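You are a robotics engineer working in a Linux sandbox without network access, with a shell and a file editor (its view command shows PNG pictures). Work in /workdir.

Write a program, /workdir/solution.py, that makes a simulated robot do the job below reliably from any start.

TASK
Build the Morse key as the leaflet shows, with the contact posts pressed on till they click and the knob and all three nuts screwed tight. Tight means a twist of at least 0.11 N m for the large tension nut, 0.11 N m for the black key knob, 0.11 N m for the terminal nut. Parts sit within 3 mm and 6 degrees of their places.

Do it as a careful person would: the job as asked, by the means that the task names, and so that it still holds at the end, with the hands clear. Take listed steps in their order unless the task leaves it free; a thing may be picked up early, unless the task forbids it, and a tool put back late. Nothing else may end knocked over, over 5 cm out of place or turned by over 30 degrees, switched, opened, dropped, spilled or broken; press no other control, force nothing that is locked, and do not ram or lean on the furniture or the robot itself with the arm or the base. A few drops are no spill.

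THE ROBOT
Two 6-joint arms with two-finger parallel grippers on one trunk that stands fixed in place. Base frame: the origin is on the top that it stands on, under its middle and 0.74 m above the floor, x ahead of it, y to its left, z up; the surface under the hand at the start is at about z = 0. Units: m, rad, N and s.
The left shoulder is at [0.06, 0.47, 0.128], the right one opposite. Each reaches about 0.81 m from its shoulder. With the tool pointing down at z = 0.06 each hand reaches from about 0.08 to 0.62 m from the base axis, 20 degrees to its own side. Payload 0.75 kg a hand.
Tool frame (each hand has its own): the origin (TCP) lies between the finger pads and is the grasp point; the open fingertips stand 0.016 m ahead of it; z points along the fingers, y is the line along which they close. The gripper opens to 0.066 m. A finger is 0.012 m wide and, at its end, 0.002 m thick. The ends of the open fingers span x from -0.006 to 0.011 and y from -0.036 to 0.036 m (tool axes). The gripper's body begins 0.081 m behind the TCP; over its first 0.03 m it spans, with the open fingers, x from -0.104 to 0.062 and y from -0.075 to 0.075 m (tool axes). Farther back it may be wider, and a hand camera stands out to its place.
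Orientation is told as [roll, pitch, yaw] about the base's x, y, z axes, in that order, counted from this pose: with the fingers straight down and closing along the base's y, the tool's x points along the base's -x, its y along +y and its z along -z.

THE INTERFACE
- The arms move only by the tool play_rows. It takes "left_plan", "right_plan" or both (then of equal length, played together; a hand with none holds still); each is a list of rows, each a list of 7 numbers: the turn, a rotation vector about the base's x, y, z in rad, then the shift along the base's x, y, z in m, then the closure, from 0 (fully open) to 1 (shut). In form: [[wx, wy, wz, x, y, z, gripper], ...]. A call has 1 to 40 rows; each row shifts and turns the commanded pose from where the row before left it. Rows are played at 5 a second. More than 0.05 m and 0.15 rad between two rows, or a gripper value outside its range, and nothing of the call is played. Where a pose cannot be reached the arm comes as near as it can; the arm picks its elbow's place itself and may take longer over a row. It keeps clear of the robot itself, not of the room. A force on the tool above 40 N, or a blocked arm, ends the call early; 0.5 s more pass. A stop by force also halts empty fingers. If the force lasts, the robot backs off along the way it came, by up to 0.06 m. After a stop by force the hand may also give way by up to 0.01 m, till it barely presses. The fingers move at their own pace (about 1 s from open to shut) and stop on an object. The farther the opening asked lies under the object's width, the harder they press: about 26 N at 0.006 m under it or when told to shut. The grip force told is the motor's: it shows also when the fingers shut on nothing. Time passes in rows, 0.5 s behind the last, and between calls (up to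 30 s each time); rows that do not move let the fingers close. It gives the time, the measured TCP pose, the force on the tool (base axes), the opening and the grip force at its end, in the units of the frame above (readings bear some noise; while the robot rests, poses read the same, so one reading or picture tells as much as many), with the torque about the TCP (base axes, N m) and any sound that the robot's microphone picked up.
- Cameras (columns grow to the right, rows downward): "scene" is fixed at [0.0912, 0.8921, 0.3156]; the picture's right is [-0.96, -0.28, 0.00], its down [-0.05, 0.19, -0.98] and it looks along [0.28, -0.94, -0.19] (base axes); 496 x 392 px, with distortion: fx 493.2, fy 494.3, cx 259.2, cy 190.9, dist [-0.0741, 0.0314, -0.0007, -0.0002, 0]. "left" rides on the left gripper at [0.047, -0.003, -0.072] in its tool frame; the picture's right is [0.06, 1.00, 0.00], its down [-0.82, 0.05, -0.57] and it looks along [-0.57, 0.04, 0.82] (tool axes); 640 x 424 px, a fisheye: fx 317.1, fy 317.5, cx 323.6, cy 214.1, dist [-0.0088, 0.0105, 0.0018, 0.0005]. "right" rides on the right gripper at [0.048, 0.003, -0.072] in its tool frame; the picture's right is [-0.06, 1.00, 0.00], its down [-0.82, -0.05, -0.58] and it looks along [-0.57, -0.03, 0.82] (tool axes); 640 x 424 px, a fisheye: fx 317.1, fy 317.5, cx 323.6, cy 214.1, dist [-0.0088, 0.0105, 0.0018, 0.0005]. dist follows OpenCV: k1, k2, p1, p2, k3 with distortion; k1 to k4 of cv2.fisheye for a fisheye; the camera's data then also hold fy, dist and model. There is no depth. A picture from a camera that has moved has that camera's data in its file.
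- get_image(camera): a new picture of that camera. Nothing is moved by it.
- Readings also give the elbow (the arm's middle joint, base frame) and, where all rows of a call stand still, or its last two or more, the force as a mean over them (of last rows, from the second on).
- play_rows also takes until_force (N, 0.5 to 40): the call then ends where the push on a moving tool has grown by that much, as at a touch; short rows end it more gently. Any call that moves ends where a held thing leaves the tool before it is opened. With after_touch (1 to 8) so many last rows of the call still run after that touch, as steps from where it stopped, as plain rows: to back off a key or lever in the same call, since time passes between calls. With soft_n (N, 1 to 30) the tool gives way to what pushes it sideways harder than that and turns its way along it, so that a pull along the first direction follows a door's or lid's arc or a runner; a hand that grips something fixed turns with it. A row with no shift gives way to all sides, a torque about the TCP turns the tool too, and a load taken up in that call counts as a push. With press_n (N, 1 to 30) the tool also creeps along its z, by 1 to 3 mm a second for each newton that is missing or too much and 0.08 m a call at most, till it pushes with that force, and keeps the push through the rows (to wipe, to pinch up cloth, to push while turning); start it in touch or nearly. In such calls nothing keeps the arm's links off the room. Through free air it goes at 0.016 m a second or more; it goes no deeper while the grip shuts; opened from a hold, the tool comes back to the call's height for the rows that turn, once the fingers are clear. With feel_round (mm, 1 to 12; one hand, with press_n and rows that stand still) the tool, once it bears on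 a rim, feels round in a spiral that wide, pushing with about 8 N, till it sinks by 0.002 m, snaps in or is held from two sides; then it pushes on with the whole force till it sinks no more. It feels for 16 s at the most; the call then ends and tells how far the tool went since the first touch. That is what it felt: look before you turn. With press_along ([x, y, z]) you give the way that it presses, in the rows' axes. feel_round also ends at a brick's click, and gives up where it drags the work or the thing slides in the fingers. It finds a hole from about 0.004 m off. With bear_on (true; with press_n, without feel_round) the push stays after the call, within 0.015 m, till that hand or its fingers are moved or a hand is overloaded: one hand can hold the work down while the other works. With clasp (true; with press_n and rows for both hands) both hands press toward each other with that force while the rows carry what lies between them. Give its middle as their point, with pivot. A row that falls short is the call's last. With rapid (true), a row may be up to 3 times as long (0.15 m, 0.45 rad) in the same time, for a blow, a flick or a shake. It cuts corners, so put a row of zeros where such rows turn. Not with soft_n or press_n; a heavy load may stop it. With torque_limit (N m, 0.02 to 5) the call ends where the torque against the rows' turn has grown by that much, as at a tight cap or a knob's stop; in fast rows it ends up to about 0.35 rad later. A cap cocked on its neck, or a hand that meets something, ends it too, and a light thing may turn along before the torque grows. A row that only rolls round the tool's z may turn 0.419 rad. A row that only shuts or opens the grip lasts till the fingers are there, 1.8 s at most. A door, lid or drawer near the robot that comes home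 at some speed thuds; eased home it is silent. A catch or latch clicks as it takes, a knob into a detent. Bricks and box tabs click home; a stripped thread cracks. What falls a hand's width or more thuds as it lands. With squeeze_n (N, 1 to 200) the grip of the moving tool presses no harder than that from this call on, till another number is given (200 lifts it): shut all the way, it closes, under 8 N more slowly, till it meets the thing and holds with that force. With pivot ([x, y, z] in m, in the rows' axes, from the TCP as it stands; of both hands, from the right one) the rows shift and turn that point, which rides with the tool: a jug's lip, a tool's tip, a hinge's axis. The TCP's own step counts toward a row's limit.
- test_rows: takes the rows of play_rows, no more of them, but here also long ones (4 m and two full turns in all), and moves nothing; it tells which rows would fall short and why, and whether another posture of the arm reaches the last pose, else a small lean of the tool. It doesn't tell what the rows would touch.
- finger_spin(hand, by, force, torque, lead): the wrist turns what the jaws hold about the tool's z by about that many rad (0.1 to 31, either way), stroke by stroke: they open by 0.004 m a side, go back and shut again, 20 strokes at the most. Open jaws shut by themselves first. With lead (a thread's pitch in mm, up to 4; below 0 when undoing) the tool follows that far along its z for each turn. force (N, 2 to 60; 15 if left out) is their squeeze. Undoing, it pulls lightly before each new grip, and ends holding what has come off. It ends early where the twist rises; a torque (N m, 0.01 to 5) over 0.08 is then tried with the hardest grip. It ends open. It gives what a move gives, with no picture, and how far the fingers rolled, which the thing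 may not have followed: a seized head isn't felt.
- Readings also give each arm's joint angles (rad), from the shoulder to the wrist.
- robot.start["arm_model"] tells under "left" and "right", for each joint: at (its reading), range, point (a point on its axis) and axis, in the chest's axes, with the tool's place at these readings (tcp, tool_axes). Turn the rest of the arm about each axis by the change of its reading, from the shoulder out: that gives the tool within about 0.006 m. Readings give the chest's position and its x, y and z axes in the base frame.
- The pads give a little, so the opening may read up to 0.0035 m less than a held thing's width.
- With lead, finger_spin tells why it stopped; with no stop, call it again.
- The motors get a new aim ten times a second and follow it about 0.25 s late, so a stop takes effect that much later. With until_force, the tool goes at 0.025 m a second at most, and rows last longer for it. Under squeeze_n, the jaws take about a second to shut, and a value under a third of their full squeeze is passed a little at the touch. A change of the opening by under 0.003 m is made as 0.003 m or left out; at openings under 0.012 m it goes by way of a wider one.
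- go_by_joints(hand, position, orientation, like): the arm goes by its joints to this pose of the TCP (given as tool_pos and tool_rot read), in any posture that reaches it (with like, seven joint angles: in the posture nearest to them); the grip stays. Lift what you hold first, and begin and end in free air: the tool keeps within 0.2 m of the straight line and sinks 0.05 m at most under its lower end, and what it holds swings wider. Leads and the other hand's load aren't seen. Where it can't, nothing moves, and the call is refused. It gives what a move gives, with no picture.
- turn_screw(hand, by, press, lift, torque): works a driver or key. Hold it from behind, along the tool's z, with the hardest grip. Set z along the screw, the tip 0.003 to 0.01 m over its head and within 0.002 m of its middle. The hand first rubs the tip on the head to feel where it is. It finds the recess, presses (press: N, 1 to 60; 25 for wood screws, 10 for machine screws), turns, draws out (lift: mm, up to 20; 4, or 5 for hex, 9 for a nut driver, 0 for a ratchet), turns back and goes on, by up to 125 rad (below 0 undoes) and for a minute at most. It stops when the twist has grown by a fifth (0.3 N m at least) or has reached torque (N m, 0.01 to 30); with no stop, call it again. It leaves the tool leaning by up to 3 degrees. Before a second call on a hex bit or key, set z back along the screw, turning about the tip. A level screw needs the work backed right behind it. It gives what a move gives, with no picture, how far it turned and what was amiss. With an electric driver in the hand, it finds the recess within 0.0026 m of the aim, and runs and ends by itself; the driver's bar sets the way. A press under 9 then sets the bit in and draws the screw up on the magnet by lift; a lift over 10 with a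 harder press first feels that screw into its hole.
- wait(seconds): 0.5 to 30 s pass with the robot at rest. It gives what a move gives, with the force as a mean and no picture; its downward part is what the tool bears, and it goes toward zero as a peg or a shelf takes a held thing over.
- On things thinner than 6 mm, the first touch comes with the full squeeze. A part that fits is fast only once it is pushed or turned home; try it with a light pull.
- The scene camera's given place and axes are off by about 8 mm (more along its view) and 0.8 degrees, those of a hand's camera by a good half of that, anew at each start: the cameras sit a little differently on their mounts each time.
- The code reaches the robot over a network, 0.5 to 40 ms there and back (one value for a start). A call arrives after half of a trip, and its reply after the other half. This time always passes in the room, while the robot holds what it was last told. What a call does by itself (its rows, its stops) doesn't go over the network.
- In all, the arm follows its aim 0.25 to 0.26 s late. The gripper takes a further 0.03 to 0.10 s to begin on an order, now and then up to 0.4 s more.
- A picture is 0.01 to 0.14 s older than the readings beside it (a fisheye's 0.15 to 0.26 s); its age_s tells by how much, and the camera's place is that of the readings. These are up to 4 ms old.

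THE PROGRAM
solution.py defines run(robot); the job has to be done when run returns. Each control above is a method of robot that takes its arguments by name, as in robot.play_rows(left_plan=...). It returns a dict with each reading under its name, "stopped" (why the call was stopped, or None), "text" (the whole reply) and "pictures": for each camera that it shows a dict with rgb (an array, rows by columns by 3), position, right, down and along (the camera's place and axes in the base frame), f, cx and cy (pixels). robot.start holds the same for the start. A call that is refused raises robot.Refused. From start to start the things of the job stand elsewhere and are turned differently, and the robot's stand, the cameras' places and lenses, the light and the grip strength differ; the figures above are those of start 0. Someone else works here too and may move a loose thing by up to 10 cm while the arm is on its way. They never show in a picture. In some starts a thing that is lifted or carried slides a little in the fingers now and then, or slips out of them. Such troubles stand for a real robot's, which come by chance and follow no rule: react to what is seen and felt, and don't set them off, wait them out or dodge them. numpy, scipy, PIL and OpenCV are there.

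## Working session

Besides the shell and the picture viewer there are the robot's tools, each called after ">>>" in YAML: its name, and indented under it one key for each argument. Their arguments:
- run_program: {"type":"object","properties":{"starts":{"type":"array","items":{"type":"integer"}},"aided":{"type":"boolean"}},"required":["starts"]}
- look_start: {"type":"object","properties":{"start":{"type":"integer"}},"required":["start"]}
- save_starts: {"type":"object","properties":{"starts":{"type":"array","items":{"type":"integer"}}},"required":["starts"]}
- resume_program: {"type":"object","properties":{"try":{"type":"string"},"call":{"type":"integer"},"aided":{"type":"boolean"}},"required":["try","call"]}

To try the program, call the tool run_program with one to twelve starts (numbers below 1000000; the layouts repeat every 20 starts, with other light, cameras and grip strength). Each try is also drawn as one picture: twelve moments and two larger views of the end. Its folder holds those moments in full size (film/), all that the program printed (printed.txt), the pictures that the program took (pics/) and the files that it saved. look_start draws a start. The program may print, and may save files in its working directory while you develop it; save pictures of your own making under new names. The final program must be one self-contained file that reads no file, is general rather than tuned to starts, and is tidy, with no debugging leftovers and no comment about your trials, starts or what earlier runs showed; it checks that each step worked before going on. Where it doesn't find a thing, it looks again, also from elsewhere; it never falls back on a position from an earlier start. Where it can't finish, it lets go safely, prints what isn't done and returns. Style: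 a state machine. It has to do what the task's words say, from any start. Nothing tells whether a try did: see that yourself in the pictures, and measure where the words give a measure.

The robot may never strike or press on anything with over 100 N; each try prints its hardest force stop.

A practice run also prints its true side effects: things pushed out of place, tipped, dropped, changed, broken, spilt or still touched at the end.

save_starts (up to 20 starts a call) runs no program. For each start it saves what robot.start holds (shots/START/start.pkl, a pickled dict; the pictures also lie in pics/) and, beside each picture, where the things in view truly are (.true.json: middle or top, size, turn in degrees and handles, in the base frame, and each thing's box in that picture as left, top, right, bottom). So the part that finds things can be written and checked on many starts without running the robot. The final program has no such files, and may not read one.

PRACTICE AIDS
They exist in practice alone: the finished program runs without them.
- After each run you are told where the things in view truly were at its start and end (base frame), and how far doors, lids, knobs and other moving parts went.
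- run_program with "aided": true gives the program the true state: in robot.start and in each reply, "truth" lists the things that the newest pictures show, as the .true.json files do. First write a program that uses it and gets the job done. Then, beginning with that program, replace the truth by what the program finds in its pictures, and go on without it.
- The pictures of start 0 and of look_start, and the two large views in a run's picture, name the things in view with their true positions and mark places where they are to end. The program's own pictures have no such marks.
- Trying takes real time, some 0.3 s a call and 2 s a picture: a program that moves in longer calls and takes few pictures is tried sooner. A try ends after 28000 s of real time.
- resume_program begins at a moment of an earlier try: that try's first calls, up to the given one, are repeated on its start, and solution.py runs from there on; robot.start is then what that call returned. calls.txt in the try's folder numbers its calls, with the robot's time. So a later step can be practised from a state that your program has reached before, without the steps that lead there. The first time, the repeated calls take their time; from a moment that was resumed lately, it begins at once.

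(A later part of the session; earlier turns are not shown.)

```bash
cd /workdir && cat dev/harness.py dev/calls.py dev/ed.py dev/lib.py; wc runs/021_*/trace.txt
```

```text
"""Runs the real state machine with a trace, a call log and checkpoints."""
import sys,os,re,time,pickle,traceback,shutil,glob
os.environ.setdefault('OPENBLAS_NUM_THREADS','1')
import lib
from lib import *
cv2.setNumThreads(1)
U=np.r_[[1/DEG]*3,[1000]*3]
def f(x,n=1): return '['+' '.join('%.*f'%(n,v) for v in np.ravel(x))+']'
def short(k): return {'large tension nut':'tnut','red collar':'red','green collar':'green'}.get(k.name,k.name.split()[-1])
def lie(k,T): return '%s t%.0f d%.0f'%(f(apply(T,Z*k.height/2)*1e3),angle_between(T[:3,2],Z)/DEG,math.degrees(math.atan2(*(T[1::-1,2] if k.round else T[1::-1,0]))))
def describe(m):
    if m.hand is None: return 'NONE'
    G=m.part@m.hold; D=m.goal@m.hold; ln=lambda T:math.degrees(math.atan2(-T[2,0],-T[2,2]))
    return '%s%s %.1f(%d,%d>%d%s)'%(m.hand.side[0].upper(),['fit','stand','lay'][m.purpose],m.cost,math.degrees(math.asin(G[2,1])),ln(G),ln(D),'n' if m.gap==NARROW else '')+('' if m.purpose==FIT else '@%d,%d'%tuple(m.goal[:2,3]*1e3))
CONST={k:v for k,v in vars(lib).items() if isinstance(v,(Kind,Shape))}
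class Saver(pickle.Pickler):
    def persistent_id(s,o):
        if isinstance(o,Terrain): return 'terrain'
        if isinstance(o,Tap): return 'robot'
        if isinstance(o,(Kind,Shape)): return next((k for k,v in CONST.items() if v is o),None)
def restore(fn,robot=None):
    class L(pickle.Unpickler):
        def persistent_load(s,k): return robot if k=='robot' else CONST.get(k)
    job,extra=L(open(fn,'rb')).load(); job.bench.furnish(); return job,extra
class Tap:
    def __init__(s,robot):
        s._r=robot; s.start=robot.start; s.Refused=robot.Refused; s.count=0; s.file=open('log.pkl','wb'); s.out=open('trace.txt','w'); s.clock=0; s.kit=None; s.truth=[]; s.job=None
        s._add('start',{},robot.start,0)
    def say(s,*a): print(*a,file=s.out,flush=True)
    def _add(s,name,kw,r,dt):
        q=dict(r,pictures={c:{a:b for a,b in p.items() if a!='rgb'} for c,p in r['pictures'].items()})
        pickle.dump(dict(name=name,kw=kw,r=q,dt=dt,n=s.count),s.file); s.file.flush(); s.clock=r.get('clock',s.clock); s.last=r
        for t in r.get('truth',[]):
            if 'board' in t['name'] and s.kit is None: s.kit=np.array([*t['centre'][:2],0])
        if r['pictures']: s.truth=r.get('truth',[])
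        odd=[l for l in r['text'].split('\n') if l and not re.match(r'(clock|left_|right_|chest|left joints|right joints|taken|stops so far|head pan)',l)]
        if odd and name!='start': s.say('   !!%d'%s.count,' | '.join(odd)[:300])
    def true(s,k,p):
        c=[t for t in s.truth if t['name']==k.name]
        if not c or s.kit is None: return 'true ?'
        t=min(c,key=lambda t:norm(np.array(t['centre'])-s.kit-p)); return 'true %s t%d y%d'%(f((np.array(t['centre'])-s.kit)*1e3,0),t['tilt'],t['yaw'])
    def __getattr__(s,name):
        g=getattr(s._r,name)
        def call(**kw):
            t=time.time(); s.count+=1; r=g(**kw); s._add(name,kw,r,time.time()-t); return r
        return call
def hook(owner,name,after,before=None):
    g=getattr(owner,name)
    def h(*a,**k):
        b=before(*a,**k) if before else None; r=g(*a,**k); after(r,b,*a,**k); return r
    setattr(owner,name,h)
def instrument(R):
    say=R.say
    def reg(r,b,v,*a):
        if R.job.state not in(State.SURVEY,) or not r: say('   #%d reg'%R.count,r,f(step_between(b[0],v.camera)*U),'base',f(v.hand.calibration.numbers[3:6]*(1e3,1e3,1/DEG)))
    hook(lib,'register',reg,lambda v,*a:(v.hand.calibration.tool(v.hand,v.q)@v.hand.mount,))
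    hook(lib,'confirm',lambda r,b,v,k,T:say('   confirm %.2f'%r[0],lie(k,r[1]),'by',f((r[1]-T)[:3,3]*1e3),R.true(k,T[:3,3])))
    hook(Hand,'fit_held',lambda r,b,h,v,k,T:say('   held %.2f'%r[0],f(step_between(T@pose(k.middle),r[1]@pose(k.middle))*U),'gap %.1f'%(h.gap*1e3),lie(k,h.tool@r[1]),R.true(k,h.tool[:3,3])))
    hook(Hand,'settle',lambda r,b,h,G,p=(0,0,.012),**k:say('   settle',r,R.count-b,f(step_between(G@pose(p),h.tool@pose(p))*U)),lambda *a,**k:R.count)
    hook(Hand,'lower',lambda r,b,h,G,*a,**k:say('   lower',R.count-b,f(step_between(G,h.tool)*U),'F',R.last.get(h.side+'_ft_force'),'click' if h.clicked else ''),lambda *a,**k:R.count)
    hook(Hand,'grip',lambda r,b,h,g:g==0 and say('   grip %.1f'%(h.gap*1e3),R.last[h.side+'_grasp_force']))
    def rolled(r,b,h,by):
        if h.closure==1: say('   roll %.2f tw %.2f gap %.1f'%(by,h.twist,h.gap*1e3),f((h.tool[:3,3]-b)*1e3),'at %.2f lag %.0f'%((R.job.turned+by)/6.283,h.slack[5]*1e3))
    hook(Hand,'roll',rolled,lambda h,by:h.tool[:3,3])
    hook(Hand,'push',lambda r,b,h,s:say('    push',f(s*1e3,0),f((h.tool[:3,3]-b)*1e3),'F',R.last.get(h.side+'_ft_force')),lambda h,s:h.tool[:3,3])
    hook(Planner,'plan',lambda r,*a:say('   plan',describe(r))); hook(Planner,'plan_on',lambda r,*a:say('   plan_on',describe(r)))
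    hook(lib,'travel',lambda r,b,h,G,*a:r or say('   travel short',h.side,f(step_between(G,h.tool)*U)))
    def fits(s): return ' '.join('%s %.2f'%(short(k),v[0]) for k,v in sorted(s.fits.items(),key=lambda kv:-kv[1][0]))
    hook(Bench,'review',lambda r,b,B,s,*a:say('   review',r,fits(s),lie(s.kind,s.pose),R.true(s.kind,s.centre)))
    hook(Bench,'take_stock',lambda r,b,B,*a:say('   stock',len(B.clutter),'; '.join('%s %.2f %s'%(short(s.kind),s.fits[s.kind][0],f(s.centre[:2]*1e3,0)) for s in B.spots)))
    def fitted(r,b,V,k,T,spread,*a):
        if any(spread is getattr(lib,n) for n in('ON_SEAT','ON_THREAD','LEVER_PLAY')) and (spread is not ON_SEAT or abs(T[2,3]-R.job.goal()[2,3])<1e-4):
            say('   fit %s %.2f'%(short(k),r[2]),f(step_between(T,r[0])*U),lie(k,r[0]),R.true(k,T[:3,3]))
    hook(lib,'fit_part',fitted)
def main(robot,order=None,stop=99,minutes=75,resume=None,until=None):
    R=Tap(robot); t0=time.time(); os.makedirs('ck',exist_ok=True); shutil.copytree('/workdir/src','src',dirs_exist_ok=True)
    if resume:
        job,extra=restore(resume,R); R.kit,R.count,order=extra['kit'],extra['count'],extra['order']
    if order: STEPS[:]=[STEPS[k] for k in order+[k for k in range(13) if k not in order]]
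    if not resume: job=Job(R)
    R.job=job; instrument(R); why='end'
    try:
        while job.state is not State.END:
            if job.done>=stop or time.time()-t0>60*minutes or os.path.exists('/workdir/tmp/halt') or (until and until(job)): why='halt'; break
            if not job.overviews: Saver(open('ck/%04d_%s.pkl'%(R.count,job.state.name),'wb')).dump((job,dict(kit=R.kit,count=R.count,order=order)))
            if job.state is not State.CHOOSE: R.say('%s %s call %d sim %.0f real %.0f cpu %.0f'%(job.state.name,short(job.kind) if job.done<13 else '',R.count,R.clock,time.time()-t0,time.process_time()))
            n=job.setbacks; job.advance()
            if job.setbacks>n: R.say('   SETBACK',job.trouble)
    except Exception:
        why=traceback.format_exc()[-900:]
    import resource
    line='%s done %d %s sim %.0f real %.0f cpu %.0f mem %d'%(why,job.done,job.state.name,R.clock,time.time()-t0,time.process_time(),resource.getrusage(0).ru_maxrss/1024); R.say(line); print(line)
def number(): return int(os.getcwd().split('start')[-1])
"""calls.py run a b side: per-call true tool pose (by the nearest checkpoint's calibration)."""
import sys; sys.path.insert(0,'/workdir/dev')
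from harness import *
def log(run):
    L=[]; fl=open('/workdir/runs/%s/log.pkl'%run,'rb')
    while True:
        try: L.append(pickle.load(fl))
        except Exception: return {e['n']:e for e in L}
def ck(run,n):
    fs=sorted(glob.glob('/workdir/runs/%s/ck/*.pkl'%run),key=os.path.getmtime); return restore([x for x in fs if int(os.path.basename(x)[:4])<=n][-1])
def picture(run,L,n):
    (side,p),=L[n]['r']['pictures'].items(); fn=glob.glob('/workdir/runs/%s/pics/*%d_%s.png'%(run,n,side)); fn=[x for x in fn if int(os.path.basename(x).split('_')[0])==n][0]
    return side,dict(p,rgb=cv2.imread(fn)[...,::-1].copy())
if __name__=='__main__':
    run,a,b=sys.argv[1],int(sys.argv[2]),int(sys.argv[3]); L=log(run); job,ex=ck(run,a)
    for n in range(a,b+1):
        e=L[n]; r=e['r']
        if e['name']=='get_image':
            print(n,'pic',' '.join('%s t%d y%d z%s'%(f((np.array(t['centre'])-ex['kit'])*1e3,0),t['tilt'],t['yaw'],t['foot_top_z']) for t in r.get('truth',[]) if t['name']==job.kind.name)); continue
        (k,rows),=e['kw'].items(); h=[h for h in job.hands if k.startswith(h.side)][0]; h.read(r); S=np.sum(rows,0)
        print(n,h.side[0],len(rows),'cmd',f(S[3:6]*1e3),'tip',f(apply(h.tool,(.0032,0,.016))*1e3),'F',r[h.side+'_ft_force'],'tw %.2f gap %.1f q5 %.2f'%(h.twist,h.gap*1e3,h.q[5]),' '.join(l for l in r['text'].split('\n') if l.startswith(('heard','stopped'))))
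def sub(fn,a,b,n=1):
    fn=fn if '/' in fn else __import__('glob').glob('/workdir/src/%s_*.py'%fn)[0]
    s=open(fn).read(); assert s.count(a)>=1,(fn,a); open(fn,'w').write(s.replace(a,b) if n==0 else s.replace(a,b,n))
def between(fn,a,b,new):
    """replace from the start of a up to (not including) b"""
    fn=fn if '/' in fn else __import__('glob').glob('/workdir/src/%s_*.py'%fn)[0]
    s=open(fn).read(); i=s.index(a); j=s.index(b,i+1) if b else len(s); open(fn,'w').write(s[:i]+new+s[j:])
"""Loads all src modules into one namespace (as the built solution has them)."""
import glob,os
os.environ.setdefault('OPENBLAS_NUM_THREADS','1')
for _f in sorted(glob.glob('/workdir/src/*.py')):
    exec(compile(open(_f).read(),_f,'exec'),globals())
import os
np.set_printoptions(precision=2,suppress=True,linewidth=200)
def draw(view,items,scale=2,crop=None,rot=False):
    """items: (shape, pose in camera frame[, colour])"""
    im=cv2.resize(view.rgb,None,fx=scale,fy=scale,interpolation=cv2.INTER_CUBIC)
    for it in items:
        sh,L=it[:2]; col=it[2] if len(it)>2 else (255,0,255)
        idx=sh.seen_from(inverse(L)[:3,3]); uv=view.pixels(apply(L,sh.edges[idx,0]))
        for u in uv[view.shows(uv)]:
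            cv2.circle(im,tuple(np.round(((u+0.5)*scale-0.5)*8).astype(int)),7,col,-1,cv2.LINE_AA,3)
    if crop is not None:
        c,w=crop; im=cv2.getRectSubPix(im,(int(2*w*scale),)*2,tuple(float(x) for x in (np.array(c)+0.5)*scale))
    return im[::-1,::-1].copy() if rot else im
def look_at(view,c,half,n,up=Z,T=None):
    """pinhole crop centred on world point c; half-width in m at that point"""
    T=view.camera if T is None else T
    d=unit(c-T[:3,3]); r=unit(np.cross(d,up+1e-3*T[:3,1])); dn=np.cross(d,r)
    u,w=np.meshgrid(np.linspace(-half,half,n),np.linspace(-half,half,n))
    pts=c+u[...,None]*r+w[...,None]*dn
    im=cv2.remap(view.rgb,view.pixels(apply(inverse(T),pts)).astype(np.float32),None,cv2.INTER_CUBIC)
    def proj(P):
        q=P-T[:3,3]; s=norm(c-T[:3,3])/(q@d)
        return np.stack([q@r*s,q@dn*s],-1)/half*(n-1)/2+(n-1)/2
    return im,proj
def bright(im): return np.clip((im/255.)**.8*290,0,255).astype(np.uint8)
   601   7689  37309 runs/021_start0/trace.txt
   338   4021  19890 runs/021_start10/trace.txt
   371   4297  21065 runs/021_start11/trace.txt
   581   7177  35035 runs/021_start12/trace.txt
   297   3561  17493 runs/021_start13/trace.txt
   511   6289  31076 runs/021_start14/trace.txt
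    77    952   4695 runs/021_start18/trace.txt
   348   4186  20706 runs/021_start19/trace.txt
   252   3403  17197 runs/021_start4/trace.txt
   365   4279  20995 runs/021_start5/trace.txt
   406   6636  32934 runs/021_start6/trace.txt
   662   9148  45056 runs/021_start8/trace.txt
  4809  61638 303451 total
```

```bash
cd /workdir && cat src/k_bench.py src/j_plan.py src/i_room.py
```

```text
# --------------------------------------------------------------------------
# What is known about the things on the table
# --------------------------------------------------------------------------

LEAST_SCORE = 0.3
LEVER_PLAY = np.array([0.5 * DEG, 0.5 * DEG, 2 * DEG, MM, MM, 0.3 * MM])


class Spot:
    """Something loose on the table, with its best pose and score as each kind of part of its paint."""

    def __init__(self, paint):
        self.paint, self.centre, self.direction = paint, None, 0.0
        self.fits, self.kind, self.inspected = {}, None, False

    @property
    def pose(self):
        return self.fits[self.kind][1]

    def judge(self, views, kinds, terrain):
        self.fits = {kind: recognise(views, kind, self.centre, self.direction, terrain) for kind in kinds if kind.paint == self.paint}
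        self.kind = max(self.fits, key=lambda kind: self.fits[kind][0], default=None)
        return self.kind is not None and self.fits[self.kind][0] > LEAST_SCORE

    def move_to(self, points):
        way = np.linalg.eigh(np.cov(points[:, :2].T))[1][:, 1]
        self.centre, self.direction = points.mean(0), math.atan2(way[1], way[0])

    def settle_as(self, kind):
        """Take the pose found for this kind as the spot's own."""
        T = self.fits[kind][1]
        way = T[:3, 2] if kind.round else T[:3, 0]
        self.kind, self.centre = kind, apply(T, kind.middle)
        if abs(way[2]) < 0.9:
            self.direction = math.atan2(way[1], way[0])

    @classmethod
    def of_part(cls, kind, T):
        spot = cls(kind.paint)
        spot.fits = {kind: (1.0, T)}
        spot.settle_as(kind)
        return spot


class Bench:
    def __init__(self, calibration):
        self.calibration = calibration
        self.leaflet = flat_pose((BOARD_HALF[0] + 0.02, 0, 0))
        self.spots, self.fitted, self.clutter = [], [], []
        self.room = None

    def furnish(self):
        still = np.eye(4)
        self.room = Terrain([(BOARD, still), (FIXTURES, still), (LABELS, still), (LEAFLET, self.leaflet),
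                             (TRUNK, self.calibration.robot())] + [(shape, still) for shape in self.clutter])

    def mounted(self):
        """The shapes of the fitted parts, with their poses."""
        return [(kind.shape, self.calibration.base() @ T) for kind, T in self.fitted]

    def key(self):
        return [(BASE, self.calibration.base()), (FITTINGS, self.calibration.base())] + self.mounted()

    def ground(self):
        return Terrain(self.key()[:1], self.room)

    def terrain(self, without=None):
        return Terrain(self.key() + [(s.kind.shape, s.pose) for s in self.spots if s is not without], self.room)

    def seat(self, step):
        lever = [T for kind, T in self.fitted if kind is LEVER and step.on_lever]
        return self.calibration.base() @ (lever[0] if lever else np.eye(4)) @ step.place

    def study(self, view, screens=()):
        """Measure a picture's camera pose and sort its paints."""
        view.hand.mask_fingers(view)
        register(view, self.mounted() + list(screens))
        self.paint(view)
        return view

    def paint(self, view):
        white = board_tone(view)
        view.hand.white = view.hand.white if white is None else white
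        sort_paints(view, view.hand.white, [(LEAFLET, self.leaflet), (LABELS, np.eye(4))] + self.key())

    def follow_lever(self, view, screens=()):
        """The fitted lever has some play, so its pose is measured anew."""
        index = [kind for kind, _ in self.fitted].index(LEVER)
        others = self.mounted()
        found, _, support = fit_part([view], LEVER, others.pop(index)[1], LEVER_PLAY, (10, 5, 3), others + list(screens))
        if support > 0.35:
            self.fitted[index] = (LEVER, inverse(self.calibration.base()) @ found)

    def review(self, spot, views, kinds):
        """Judge a spot again from close views; tells whether a part is still there."""
        ground = self.ground()
        near = [points for paint, points in find_blobs(views, ground) if paint == spot.paint and len(points) < 1600
                and np.linalg.norm((points - spot.centre)[:, :2], axis=1).min() < 0.012]
        if near:
            points = min(near, key=lambda points: norm((points.mean(0) - spot.centre)[:2]))
            if norm((points.mean(0) - spot.centre)[:2]) > 0.006 or spot.kind is LEVER:
                spot.move_to(points)
        spot.inspected = bool(near) and spot.judge(views, kinds, ground)
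        return spot.inspected

    def take_stock(self, views, kinds):
        """Find all loose parts of these kinds; large things of a part's paint are kept as clutter."""
        self.spots, self.clutter = [], []
        self.furnish()
        ground = self.ground()
        for paint, points in sorted(find_blobs(views, ground), key=lambda blob: -len(blob[1])):
            spot = Spot(paint)
            spot.move_to(points)
            if len(points) > 800:
                outline = cv2.convexHull(np.float32(points[:, :2] / MM))[:, 0]
                if paint != GREY:
                    self.clutter.append(Shape([Solid(np.insert(outline, 2, 0, 1), np.insert(outline, 2, 70, 1), 50)]))
            elif not self.on_lever(spot) and spot.judge(views, kinds, ground):
                self.spots.append(spot)
        self.furnish()

    def on_lever(self, spot):
        """Whether a spot is only the loose lever's axle or stud."""
        steel = grid(LEVER_AXLE, (-12, 12), 5).tolist() + [np.array([LEVER_STUD, 0, 15]) * MM]
        return any(np.linalg.norm((apply(s.pose, steel) - spot.centre)[:, :2], axis=1).min() < 0.009
                   for s in self.spots if s.kind is LEVER)

    def assign(self, kinds):
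        """Share the spots out among the parts still wanted; returns the spots of each part or None."""
        scores = np.array([[max(LEAST_SCORE, s.fits.get(kind, (0,))[0]) for s in self.spots] for kind in kinds]).reshape(len(kinds), -1)
        found = [None] * len(kinds)
        for k, i in zip(*linear_sum_assignment(scores, maximize=True)):
            if scores[k, i] > LEAST_SCORE:
                found[k] = self.spots[i]
                found[k].settle_as(kinds[k])
        return found
# --------------------------------------------------------------------------
# Planning: how to take a part, and whether it can go straight to its place
# --------------------------------------------------------------------------

FIT, STAND, LAY = range(3)
ONE_MORE_PASS = 7.0
WIDE, NARROW = 0.011, 0.007


def spins(count, axis=2):
    return pose(R=about(axis, np.arange(count) * 2 * math.pi / count))


def hold_at(point, lean, yaw=0.0, depth=3.5):
    """The tool's pose in a part's frame, with the pads round a point of it and the tips so far (mm) past it."""
    return pose(point, tool_axes(yaw, lean)) @ pose(-np.array([1.5 + 1.7 * abs(math.sin(lean)), 0, 16 - depth]) * MM)


def holds(kind):
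    """All ways to hold a part, with their leans and costs."""
    found = []
    along = [(x * MM, yaw) for x in (-3, -8, 2, -14, 7) for yaw in (0, math.pi)] if kind is LEVER else [(0, 0)]
    for lean in np.r_[np.arange(-180, 180, 6), -3, 3] * DEG:
        for (x, yaw), (rank, height) in itertools.product(along, enumerate(kind.heights)):
            for depth, extra in [(3.5, 0), (1.5, 2)][:1 + int(abs(math.sin(lean)) > 0.5)]:
                cost = 0.6 * rank + extra + (x / 0.01) ** 2 + min(1, (lean / (12 * DEG)) ** 2)
                found.append((hold_at((x, 0, height), lean, yaw, depth), lean, cost))
    return [np.array(column) for column in zip(*found)]


def same_poses(kind, T):
    """The poses that put a part's shape just where T does."""
    if not kind.round:
        return T @ spins(1 if kind is LEVER else 2)
    if abs(T[2, 2]) < 0.99:
        T = T @ pose(R=about(2, math.atan2(T[2, 1], T[2, 0])))
    poses = T @ spins(36)
    return np.concatenate([poses, poses @ pose(Z * kind.height, about(0, math.pi))]) if kind.two_way else poses


Move = collections.namedtuple("Move", "cost hand part hold gap goal purpose")
NO_MOVE = Move(np.inf, *[None] * 6)


class Planner:
    """Chooses one pass for a part: onto its seat, or to a free spot, standing or lying, from where it gets on better."""

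    def __init__(self, hands, terrain, kind, seat, rise):
        self.hands, self.terrain, self.kind, self.rise = hands, terrain, kind, rise
        self.holds, self.leans, self.hold_costs = holds(kind)
        self.seat_turns, self.choices = same_poses(kind, np.eye(4))[:36], None
        self.seats = seat @ self.seat_turns
        self.seat_costs = {hand: np.array([self.seat_cost(hand, hold) if abs(lean) <= kind.most_lean + 1e-6 else np.full(len(self.seats), np.inf)
                                           for hold, lean in zip(self.holds, self.leans)]) for hand in hands}

    def cost(self, hand, tools, gap, bias=0.0, most=400):
        """What speaks against each tool pose; only the most promising are tried for room."""
        cost = np.where(tools[..., 2, 2] < -0.5, bias + np.square(tools[..., 2, 1] / 0.25), np.inf)
        hopeful = np.isfinite(cost) & (np.abs(tools[..., 2, 1]) < 0.55)
        cost[~hopeful] = np.inf
        cost[hopeful] += hand.strain(tools[hopeful])
        flat = cost.reshape(-1)
        order = np.argsort(flat)[:np.isfinite(flat).sum()]
        flat[order[most:]] = np.inf
        for some in np.array_split(order[:most], 1 + min(most, len(order)) // 400):
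            flat[some] += self.terrain.crowding(tools.reshape(-1, 4, 4)[some], *hand_points(self.kind.width + gap))
        return cost

    def seat_cost(self, hand, hold):
        tools = self.seats @ hold
        return self.cost(hand, tools, NARROW, hand.strain(shifted(tools, Z * (self.rise + 0.004))) / 2)

    def free_spots(self, turns, near):
        """Poses of the part, turned in these ways, on bare stretches of the board; those far from near cost more."""
        places = grid(np.arange(-112, 113, 28), np.arange(-270, 271, 30), 0)
        lowest = (self.kind.shape.corners @ turns[:, 2, :3].T).min(0)
        poses = shifted(turns, places[:, None] - turns[:, :3, :3] @ self.kind.middle * (1, 1, 0) + Z * (BOARD_TOP - lowest)[:, None]).reshape(-1, 4, 4)
        points = self.kind.points[::3] @ np.swapaxes(poses[:, :3, :3], 1, 2) + poses[:, None, :3, 3]
        bare = (self.terrain.padded[3][self.terrain.cells(points)] < BOARD_TOP + (MARGINS[3][1] + 0.1) * MM).all(1)
        poses = poses[bare & (np.abs(points[..., :2]) < BOARD_HALF - 0.012).all((1, 2))]
        return poses, 4 * (np.linalg.norm(poses[:, :2, 3] - near[:2], axis=1) + np.linalg.norm(poses[:, :2, 3], axis=1))

    def onward_cost(self, poses, leans, hand_costs):
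        """The cost of taking the part again from each of these poses with one of these leans."""
        again = np.array([hold_at(self.kind.middle * (1, 1, 0) + Z * self.kind.heights[0], lean, yaw) for lean, yaw in leans])
        return np.min([self.cost(hand, poses[:, None] @ again, WIDE, extra, 4000).min(1) for hand, extra in hand_costs.items()], 0)

    def goals(self, near):
        """For standing and for lying: the poses to choose from, and what is still to come from each."""
        kind = self.kind
        fitting = {hand: (costs.min(1) + self.hold_costs).min() for hand, costs in self.seat_costs.items()}
        poses, costs = self.free_spots(spins(1 if kind.round else 12), near)
        costs += ONE_MORE_PASS + self.onward_cost(poses, [(0, k * math.pi / 4) for k in range(0, 8, 1 if kind.round else 4)], fitting)
        if kind.round:
            poses, costs = (poses[:, None] @ spins(18)).reshape(-1, 4, 4), np.repeat(costs, 18)
        goals = {STAND: (poses, costs)}
        if kind not in (LEVER, PLATE):
            poses, costs = self.free_spots(spins(12) @ pose(R=about(1, math.pi / 2)), near)
            standing = {hand: min(cost, min(fitting.values()) + 2) for hand, cost in fitting.items()}
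            costs += 2 * ONE_MORE_PASS + 2 + self.onward_cost(poses, [(-38 * DEG, math.pi), (52 * DEG, 0)], standing)
            goals[LAY] = (np.concatenate([poses, poses @ spins(2)[1]]), np.tile(costs, 2))
        return goals

    def fitting(self, move, seat_costs):
        """The move that takes the part, so gripped, to its seat; its goal counts from the seat."""
        return move._replace(cost=move.cost + seat_costs.min(), goal=self.seat_turns[seat_costs.argmin()], purpose=FIT)

    def putting_down(self, move, best):
        """A move that takes the part, so gripped, to a free spot, if it is better than the best so far."""
        self.choices = self.choices or self.goals(move.part[:3, 3])
        for purpose, (poses, onward) in self.choices.items():
            for drop, extra in ((0.5 * MM, 0), (2.5 * MM, 1.5)):
                bias = np.where(move.cost + extra + onward < best.cost, move.cost + extra + onward, np.inf)
                costs = self.cost(move.hand, shifted(poses @ move.hold, Z * drop), NARROW, bias, 150)
                if len(costs) and costs.min() < best.cost:
                    best = move._replace(cost=costs.min(), goal=shifted(poses[costs.argmin()], Z * drop), purpose=purpose)
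        return best

    def plan(self, T, whim):
        """The best pass for the part at pose T; whim(shape) stirs the costs after passes that failed."""
        parts = same_poses(self.kind, T)
        tools = parts[:, None] @ self.holds
        takes = []
        for hand, (gap, extra) in itertools.product(self.hands, [(WIDE, 0), (NARROW, 1)]):
            costs = self.cost(hand, tools, gap, self.hold_costs + extra + whim(tools.shape[:2]), 4000)
            takes += [(Move(costs[i, k], hand, parts[i], self.holds[k], gap, None, None), k)
                      for k, i in enumerate(costs.argmin(0)) if np.isfinite(costs[i, k])]
        takes.sort(key=lambda take: take[0].cost)
        best = min([NO_MOVE] + [self.fitting(move, self.seat_costs[move.hand][k]) for move, k in takes], key=lambda move: move.cost)
        least, tried = min(costs.min() for costs in self.seat_costs.values()) + ONE_MORE_PASS, set()
        for move, k in takes:
            if move.cost + least < best.cost and (move.hand, k) not in tried:
                tried.add((move.hand, k))
                best = self.putting_down(move, best)
        return best

    def plan_on(self, move, may_fit):
        """The best way on for a part that is in the hand already."""
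        move = move._replace(cost=0.0)
        may_fit = may_fit and angle_between(move.hold[:3, 2], -Z) < self.kind.most_lean + 5 * DEG
        return self.putting_down(move, self.fitting(move, self.seat_cost(move.hand, move.hold)) if may_fit else NO_MOVE)


def between_fingers(kind, held):
    """A part's pose in the tool's frame once the shut fingers have centred it and squared it up."""
    grip = apply(inverse(held), PADS) * ((0, 0, 1) if kind.round else (1, 0, 1))
    facing = unit(Y - held[:3, 2] * held[1, 2]) if kind.round else held[:3, 1] * np.sign(held[1, 1])
    return pose(apply(held, grip) * (1, 0, 1), turn_onto(facing, Y) @ held[:3, :3]) @ pose(-grip)


def upright_tool(hand, point, roll):
    """A pose at a point with the last joint at roll, as nearly upright as the arm's reach allows."""
    outward = unit((point - apply(hand.calibration.robot(), hand.arm.shoulder)) * (1, 1, 0))
    for lean in np.arange(12) * DEG:
        T = pose(point, tool_axes(math.atan2(outward[1], outward[0]), lean))
        q = hand.angles(T @ pose(-PADS))
        if hand.calibration.true_angles(hand, q)[2] > 0.58:
            break
    return T @ pose(R=about(2, roll - q[5]))


def outlook(hands, terrain, centre, wish, distance, in_use):
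    """A hand, and a pose from which its camera sees a point as nearly as may be from the wished direction."""
    turns = np.array([about(2, yaw) @ about(0, side * DEG) @ tool_axes(0, lean * DEG) for yaw in np.arange(18) * math.pi / 9
                      for side in (0, -20, 20) for lean in (-30, -15, 0, 12, 24, 36)])
    tools = pose(centre, turns) @ pose(-Z * distance)
    options = []
    for hand in hands:
        eye = hand.mount[:3, 3] - Z * distance
        sight = Z * distance + np.outer(np.linspace(0.3, 0.9, 12), eye)
        points, margins = hand_points(OPEN)
        cost = (hand.strain(tools) + 6 * (1 - turns @ unit(eye) @ unit(wish)) + np.square(turns[:, 2, 1] / 0.5)
                + terrain.crowding(tools, np.vstack([points, sight]), np.full(len(points) + len(sight), 2))
                + 0.08 * np.abs(hand.calibration.rough_angles(hand, tools) - hand.q).sum(1))
        options.append((cost.min() + 0.7 * (hand is not in_use), hand, tools[cost.argmin()]))
    return min(options, key=lambda option: option[0])[1:]
# --------------------------------------------------------------------------
# Room for the hand: the heights of things, and ways over them
# --------------------------------------------------------------------------

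# What to keep clear sideways and upward (mm). Each point of the hand needs one margin and would like the next.
MARGINS = [(1, 0.8), (3, 1.8), (6, 4), (12, 9)]


def grid(xs, ys, zs):
    return np.stack(np.meshgrid(xs, ys, zs), -1).reshape(-1, 3) * MM


def finger_points():
    rows = []
    for back in (0, 3, 7, 12, 18, 25, 33, 42, 52, 62, 72):
        share = back / 72
        xs = np.linspace(-1.8 - 25.5 * share, 8.3 + 15 * share, 3 if back < 10 else 4)
        rows.append(grid(xs, (7 * share, 1.15 + 29.5 * share), 16 - back))
    return np.vstack(rows + [grid((17, 27), (7, 18, 29), (-39, -49))])


FINGER_POINTS = finger_points()
BODY_POINTS = np.vstack([grid((-32, -2, 28), np.linspace(-75, 75, 9), (-76, -110)), grid((45, 67), (-16, 0, 16), (-70, -95)),
                         grid(np.linspace(-110, -50, 5), (-24, -8, 8, 24), -100), grid(-110, (-24, 0, 24), (-125, -150)),
                         grid((-45, 45), (-45, 0, 45), (-150, -200, -250))])


def hand_points(gap):
    """Points on the hand, and the margin that each needs."""
    side = FINGER_POINTS + Y * gap / 2
    points = np.vstack([side, side * (1, -1, 1), BODY_POINTS])
    return points, np.digitize(-points[:, 2], (-0.006, 0.019))


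class Terrain:
    """The heights of things over the table, a millimetre to a cell."""

    CORNER, SIZE = np.array([-0.47, -0.55]), np.array([810, 1100])

    def __init__(self, things, beneath=None):
        self.heights = np.zeros(self.SIZE, np.float32) if beneath is None else beneath.heights.copy()
        for shape, T in things:
            for solid in shape.solids:
                self._add(solid, T)
        self.padded = np.array([np.float16(cv2.dilate(self.heights, np.ones((2 * side + 1,) * 2, np.uint8)) + up * MM)
                                for side, up in MARGINS])

    def _add(self, solid, T):
        cells = np.array(self.cells(apply(T, solid.corners)))
        (i0, j0), (i1, j1) = cells.min(1), cells.max(1) + 1
        x, y = (np.ogrid[i0:i1, j0:j1][k] * MM + self.CORNER[k] + MM / 2 for k in (0, 1))
        top, bottom = np.inf, -np.inf
        for normal, spot in zip(solid.normals @ T[:3, :3].T, apply(T, solid.spots)):
            slope = normal[2] if abs(normal[2]) > 1e-6 else 1e-6
            level = (normal @ spot - normal[0] * x - normal[1] * y) / slope
            top, bottom = (np.minimum(top, level), bottom) if slope > 0 else (top, np.maximum(bottom, level))
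        self.heights[i0:i1, j0:j1] = np.maximum(self.heights[i0:i1, j0:j1], np.where(top >= bottom, top, 0))

    def cells(self, points):
        return tuple(((points[..., k] - self.CORNER[k]) / MM).astype(int).clip(0, self.SIZE[k] - 1) for k in (0, 1))

    def under(self, points):
        return self.heights[self.cells(points)].astype(float)

    def depths(self, poses, points, margins):
        """How deep each point reaches into its margin, for each pose."""
        world = points @ np.swapaxes(poses[:, :3, :3], 1, 2) + poses[:, None, :3, 3]
        return self.padded[(margins,) + self.cells(world)] - world[..., 2]

    def crowding(self, poses, points, margins):
        """A cost for each pose: small where wished margins are missing, large where needed ones are."""
        needed, wished = self.depths(poses, points, margins).max(1), self.depths(poses, points, margins + 1)
        lacking = sum(np.clip(wished[:, margins == k].max(1) / (2 * MM), 0, 1) for k in set(margins))
        return lacking + (needed > 0) * (15 + needed / MM)

    def unrest(self, kind, T):
        """A penalty for a part that floats or sinks in."""
        points = apply(T, kind.points)
        under = np.array([self.under(points + 1.5 * MM * way) for way in (X, -X, Y, -Y)])
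        floating, sunk = (points[:, 2] - under.max(0)).min(), (under.min(0) - points[:, 2]).max()
        return np.clip(25 * (max(floating, sunk) - MM), 0, 0.2)


def travel(hand, goal, terrain, load=np.zeros((0, 3))):
    """Move to a pose by the shortest of a few ways that keeps hand and load clear; tells whether it arrived."""
    def angles(T, height):
        return np.clip(hand.angles(shifted(T, Z * max(0, height - T[2, 3]))), LOWEST_ANGLES - 0.1, HIGHEST_ANGLES + 0.1)

    points = np.vstack([hand_points(max(hand.gap, OPEN * (1 - hand.closure)))[0], load])
    best = (np.inf, None)
    for height in (0, 0.06, 0.085, 0.11, 0.135, 0.17, 0.21):
        stops = [hand.q, angles(hand.tool, height) if height > hand.tool[2, 3] else hand.q, angles(goal, height), angles(goal, 0)]
        path, cost = [], 0.0
        for a, b in zip(stops, stops[1:]):
            if norm(b - a) < 1e-6:
                continue
            fine = np.linspace(a, b, int(np.abs(b - a)[:5].sum() / 0.04 + abs(b - a)[5] / 0.2) + 3)
            poses = np.array([hand.calibration.tool(hand, q) for q in fine])
            steps = np.array([step_between(A, B) for A, B in zip(poses, poses[1:])])
            rows = np.r_[0, np.maximum(np.linalg.norm(steps[:, :3], axis=1) / 0.13, np.linalg.norm(steps[:, 3:], axis=1) / 0.036).cumsum()]
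            path += [a + (b - a) * share for share in np.interp(np.linspace(0, rows[-1], math.ceil(rows[-1]) + 1)[1:], rows, np.linspace(0, 1, len(rows)))]
            depths = [terrain.depths(poses, points, np.full(len(points), k)).max(1)[1:] > 0 for k in (1, 3)]
            cost += (1 + 2000 * depths[0] + 60 * depths[1]) @ np.diff(rows)
        best = min(best, (cost, path), key=lambda option: option[0])
        if cost < 1.01 * len(path):
            break
    path = best[1]
    if path:
        before = path[-2] if len(path) > 1 else hand.q
        hand.drive(path[:-1] + [0.3 * before + 0.7 * path[-1], path[-1]], rest=2)
    return norm(hand.tool[:3, 3] - goal[:3, 3]) < 0.02
```

```bash
cd /workdir && grep -v " reg " runs/021_start0/trace.txt | awk '/^PLAN tnut/{p=1} p' | grep -E "^[A-Z]|roll|grip|SETBACK|!!" | cut -c1-90 | awk '{printf "%s%s", ($0 ~ /^[A-Z]/ ? "\n" : ""), $0}' | sed -E 's/ real [0-9]+ cpu [0-9]+//; s/ +/ /g; s/ gap [0-9.]+ \[[^]]*\]//g; s/ lag -?[0-9]+//g' | head -80
```

```text
PLAN tnut call 265 sim 407
PICK tnut call 265 sim 407 grip 20.4 26.5
CARRY tnut call 276 sim 422
INSERT tnut call 278 sim 424
SCREW tnut call 293 sim 438 grip 20.9 26.7 roll 5.60 tw 0.01 at 0.89
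SCREW tnut call 307 sim 455 grip 20.9 26.2 roll 5.61 tw 0.01 at 1.78
SCREW tnut call 321 sim 472 grip 20.2 25.9 roll 0.49 tw 0.03 at 1.86 roll 0.41 tw 0.04 at 1.93 roll 0.41 tw 0.04 at 1.99 roll 0.41 tw 0.03 at 2.06 roll 0.41 tw 0.04 at 2.12 roll 0.41 tw 0.04 at 2.19 roll 0.41 tw 0.03 at 2.25 roll 0.41 tw -0.00 at 2.32 roll 0.41 tw 0.02 at 2.38 roll 0.41 tw 0.03 at 2.45 roll 0.41 tw 0.02 at 2.51 roll 0.41 tw 0.04 at 2.58 roll 0.41 tw 0.05 at 2.65 roll 0.20 tw 0.03 at 2.68
SCREW tnut call 347 sim 498 grip 20.2 26.8 roll 0.41 tw 0.03 at 2.74 roll 0.41 tw 0.04 at 2.81 roll 0.41 tw 0.04 at 2.87 roll 0.41 tw 0.08 at 2.94 roll 0.41 tw 0.05 at 3.00 roll 0.41 tw 0.05 at 3.07 roll 0.41 tw 0.04 at 3.13 roll 0.41 tw 0.02 at 3.20 roll 0.41 tw 0.01 at 3.26 roll 0.41 tw 0.07 at 3.33 roll 0.41 tw 0.04 at 3.40 roll 0.41 tw 0.05 at 3.46 roll 0.41 tw 0.02 at 3.53 roll 0.28 tw 0.01 at 3.57
SCREW tnut call 372 sim 523 grip 20.1 26.0 roll 0.41 tw 0.04 at 3.64 roll 0.41 tw 0.03 at 3.70 roll 0.41 tw 0.03 at 3.77 roll 0.41 tw 0.05 at 3.83 roll 0.41 tw 0.04 at 3.90 roll 0.41 tw 0.07 at 3.96 roll 0.41 tw 0.06 at 4.03 roll 0.41 tw 0.02 at 4.09 roll 0.41 tw 0.01 at 4.16 roll 0.41 tw 0.07 at 4.22 roll 0.41 tw 0.01 at 4.29 roll 0.41 tw 0.03 at 4.35 roll 0.41 tw 0.05 at 4.42 roll 0.28 tw 0.06 at 4.46
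SCREW tnut call 395 sim 546 grip 20.1 26.0 roll 0.41 tw 0.09 at 4.53 roll 0.41 tw 0.05 at 4.59 roll 0.41 tw 0.05 at 4.66 roll 0.41 tw 0.02 at 4.72 roll 0.41 tw 0.03 at 4.79 roll 0.41 tw 0.01 at 4.86 roll 0.41 tw 0.03 at 4.92 roll 0.41 tw -0.02 at 4.99 roll 0.41 tw 0.03 at 5.05 roll 0.41 tw 0.02 at 5.12 roll 0.41 tw 0.06 at 5.18 roll 0.41 tw 0.04 at 5.25 roll 0.41 tw 0.01 at 5.31 roll 0.27 tw 0.04 at 5.35
SCREW tnut call 421 sim 572 grip 20.1 26.0 roll 0.41 tw 0.07 at 5.42 roll 0.41 tw 0.05 at 5.48 roll 0.41 tw 0.01 at 5.55 roll 0.41 tw 0.02 at 5.62 roll 0.41 tw 0.03 at 5.68 roll 0.41 tw 0.02 at 5.75 roll 0.41 tw 0.02 at 5.81 roll 0.41 tw 0.03 at 5.88 roll 0.41 tw -0.00 at 5.94 roll 0.41 tw -0.03 at 6.01 roll 0.41 tw 0.00 at 6.07 roll 0.41 tw 0.02 at 6.14 roll 0.41 tw 0.09 at 6.20
TIGHTEN tnut call 445 sim 597 grip 20.5 25.8 roll 0.41 tw 0.02 at 6.27
TIGHTEN tnut call 458 sim 608 grip 20.7 26.2 roll 0.41 tw 0.07 at 6.33
SCREW tnut call 465 sim 614 grip 20.9 26.1 roll 0.41 tw 0.09 at 6.40 roll 0.41 tw 0.18 at 6.46
TIGHTEN tnut call 478 sim 628 grip 20.9 26.4 roll 0.41 tw 0.08 at 6.53
TIGHTEN tnut call 487 sim 635 grip 20.2 25.8 roll 0.41 tw 0.31 at 6.59
TIGHTEN tnut call 498 sim 644 grip 20.4 25.9 roll 0.41 tw 0.18 at 6.66
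TIGHTEN tnut call 504 sim 649 grip 21.0 26.6 roll 0.41 tw 0.27 at 6.72
CHECK tnut call 518 sim 662
INSPECT knob call 520 sim 664
PLAN knob call 524 sim 672
PICK knob call 524 sim 672 grip 26.4 25.6
CARRY knob call 533 sim 687
INSERT knob call 535 sim 689 SETBACK the black key knob did not go onto its pin
INSERT knob call 544 sim 697 SETBACK the black key knob did not go onto its pin
INSERT knob call 551 sim 702 SETBACK the black key knob did not go onto its pin
INSERT knob call 562 sim 712 SETBACK the black key knob did not go onto its pin
INSERT knob call 569 sim 719 SETBACK the black key knob did not go onto its pin
INSERT knob call 576 sim 726 SETBACK the black key knob did not go onto its pin
INSERT knob call 589 sim 739 SETBACK the black key knob did not go onto its pin
INSERT knob call 595 sim 743
SCREW knob call 606 sim 753 grip 26.5 25.7 roll 5.60 tw 0.06 at 0.89
SCREW knob call 620 sim 769 grip 26.6 25.7 roll 5.60 tw 0.03 at 1.78
SCREW knob call 632 sim 784 grip 26.5 25.7 roll 0.50 tw 0.01 at 1.86 roll 0.41 tw 0.05 at 1.93 roll 0.41 tw 0.05 at 1.99 roll 0.41 tw 0.03 at 2.06 roll 0.41 tw 0.05 at 2.12 roll 0.41 tw 0.08 at 2.19 roll 0.41 tw 0.03 at 2.25 roll 0.41 tw 0.03 at 2.32 roll 0.41 tw 0.09 at 2.38 roll 0.41 tw 0.07 at 2.45 roll 0.41 tw 0.02 at 2.51 roll 0.41 tw 0.03 at 2.58 roll 0.41 tw 0.06 at 2.65 roll 0.19 tw 0.04 at 2.68
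SCREW knob call 658 sim 810 grip 26.5 25.8 roll 0.41 tw 0.04 at 2.74 roll 0.41 tw 0.06 at 2.81 roll 0.41 tw 0.02 at 2.87 roll 0.41 tw 0.03 at 2.94 roll 0.41 tw 0.07 at 3.00 roll 0.41 tw 0.06 at 3.07 roll 0.41 tw 0.04 at 3.13 roll 0.41 tw 0.06 at 3.20 roll 0.41 tw 0.06 at 3.26 roll 0.41 tw 0.04 at 3.33 roll 0.41 tw 0.05 at 3.39 roll 0.41 tw 0.09 at 3.46 roll 0.41 tw 0.05 at 3.52 roll 0.29 tw 0.04 at 3.57
SCREW knob call 679 sim 831 grip 26.5 26.0 roll 0.41 tw 0.05 at 3.64 roll 0.41 tw 0.04 at 3.70 roll 0.41 tw 0.05 at 3.77 roll 0.41 tw 0.04 at 3.83 roll 0.41 tw 0.03 at 3.90 roll 0.41 tw 0.07 at 3.96 roll 0.41 tw 0.01 at 4.03 roll 0.41 tw 0.07 at 4.09 roll 0.41 tw 0.05 at 4.16 roll 0.41 tw 0.05 at 4.22 roll 0.41 tw 0.05 at 4.29 roll 0.41 tw 0.03 at 4.35 roll 0.41 tw 0.03 at 4.42 roll 0.29 tw 0.01 at 4.46
SCREW knob call 699 sim 852 grip 26.4 25.8 roll 0.41 tw 0.01 at 4.53 roll 0.41 tw 0.07 at 4.59 roll 0.41 tw 0.05 at 4.66 roll 0.41 tw 0.03 at 4.72 roll 0.41 tw 0.02 at 4.79 roll 0.41 tw 0.05 at 4.86 roll 0.41 tw 0.01 at 4.92 roll 0.41 tw 0.04 at 4.99 roll 0.41 tw 0.05 at 5.05 roll 0.41 tw 0.05 at 5.12 roll 0.41 tw 0.08 at 5.18 roll 0.41 tw 0.03 at 5.25 roll 0.41 tw 0.10 at 5.31 roll 0.27 tw 0.08 at 5.36
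SCREW knob call 725 sim 878 grip 26.4 26.1 roll 0.41 tw 0.03 at 5.42 roll 0.41 tw 0.06 at 5.49 roll 0.41 tw 0.06 at 5.55 roll 0.41 tw 0.03 at 5.62 roll 0.41 tw 0.04 at 5.68 roll 0.41 tw 0.08 at 5.75 roll 0.41 tw 0.01 at 5.81 roll 0.41 tw 0.07 at 5.88 roll 0.41 tw 0.07 at 5.94 roll 0.41 tw 0.10 at 6.01 roll 0.41 tw 0.27 at 6.07
TIGHTEN knob call 748 sim 900 grip 26.4 25.7 roll 0.41 tw 0.31 at 6.14
TIGHTEN knob call 761 sim 912 grip 26.6 26.5 roll 0.41 tw 0.31 at 6.20
CHECK knob call 775 sim 924
```

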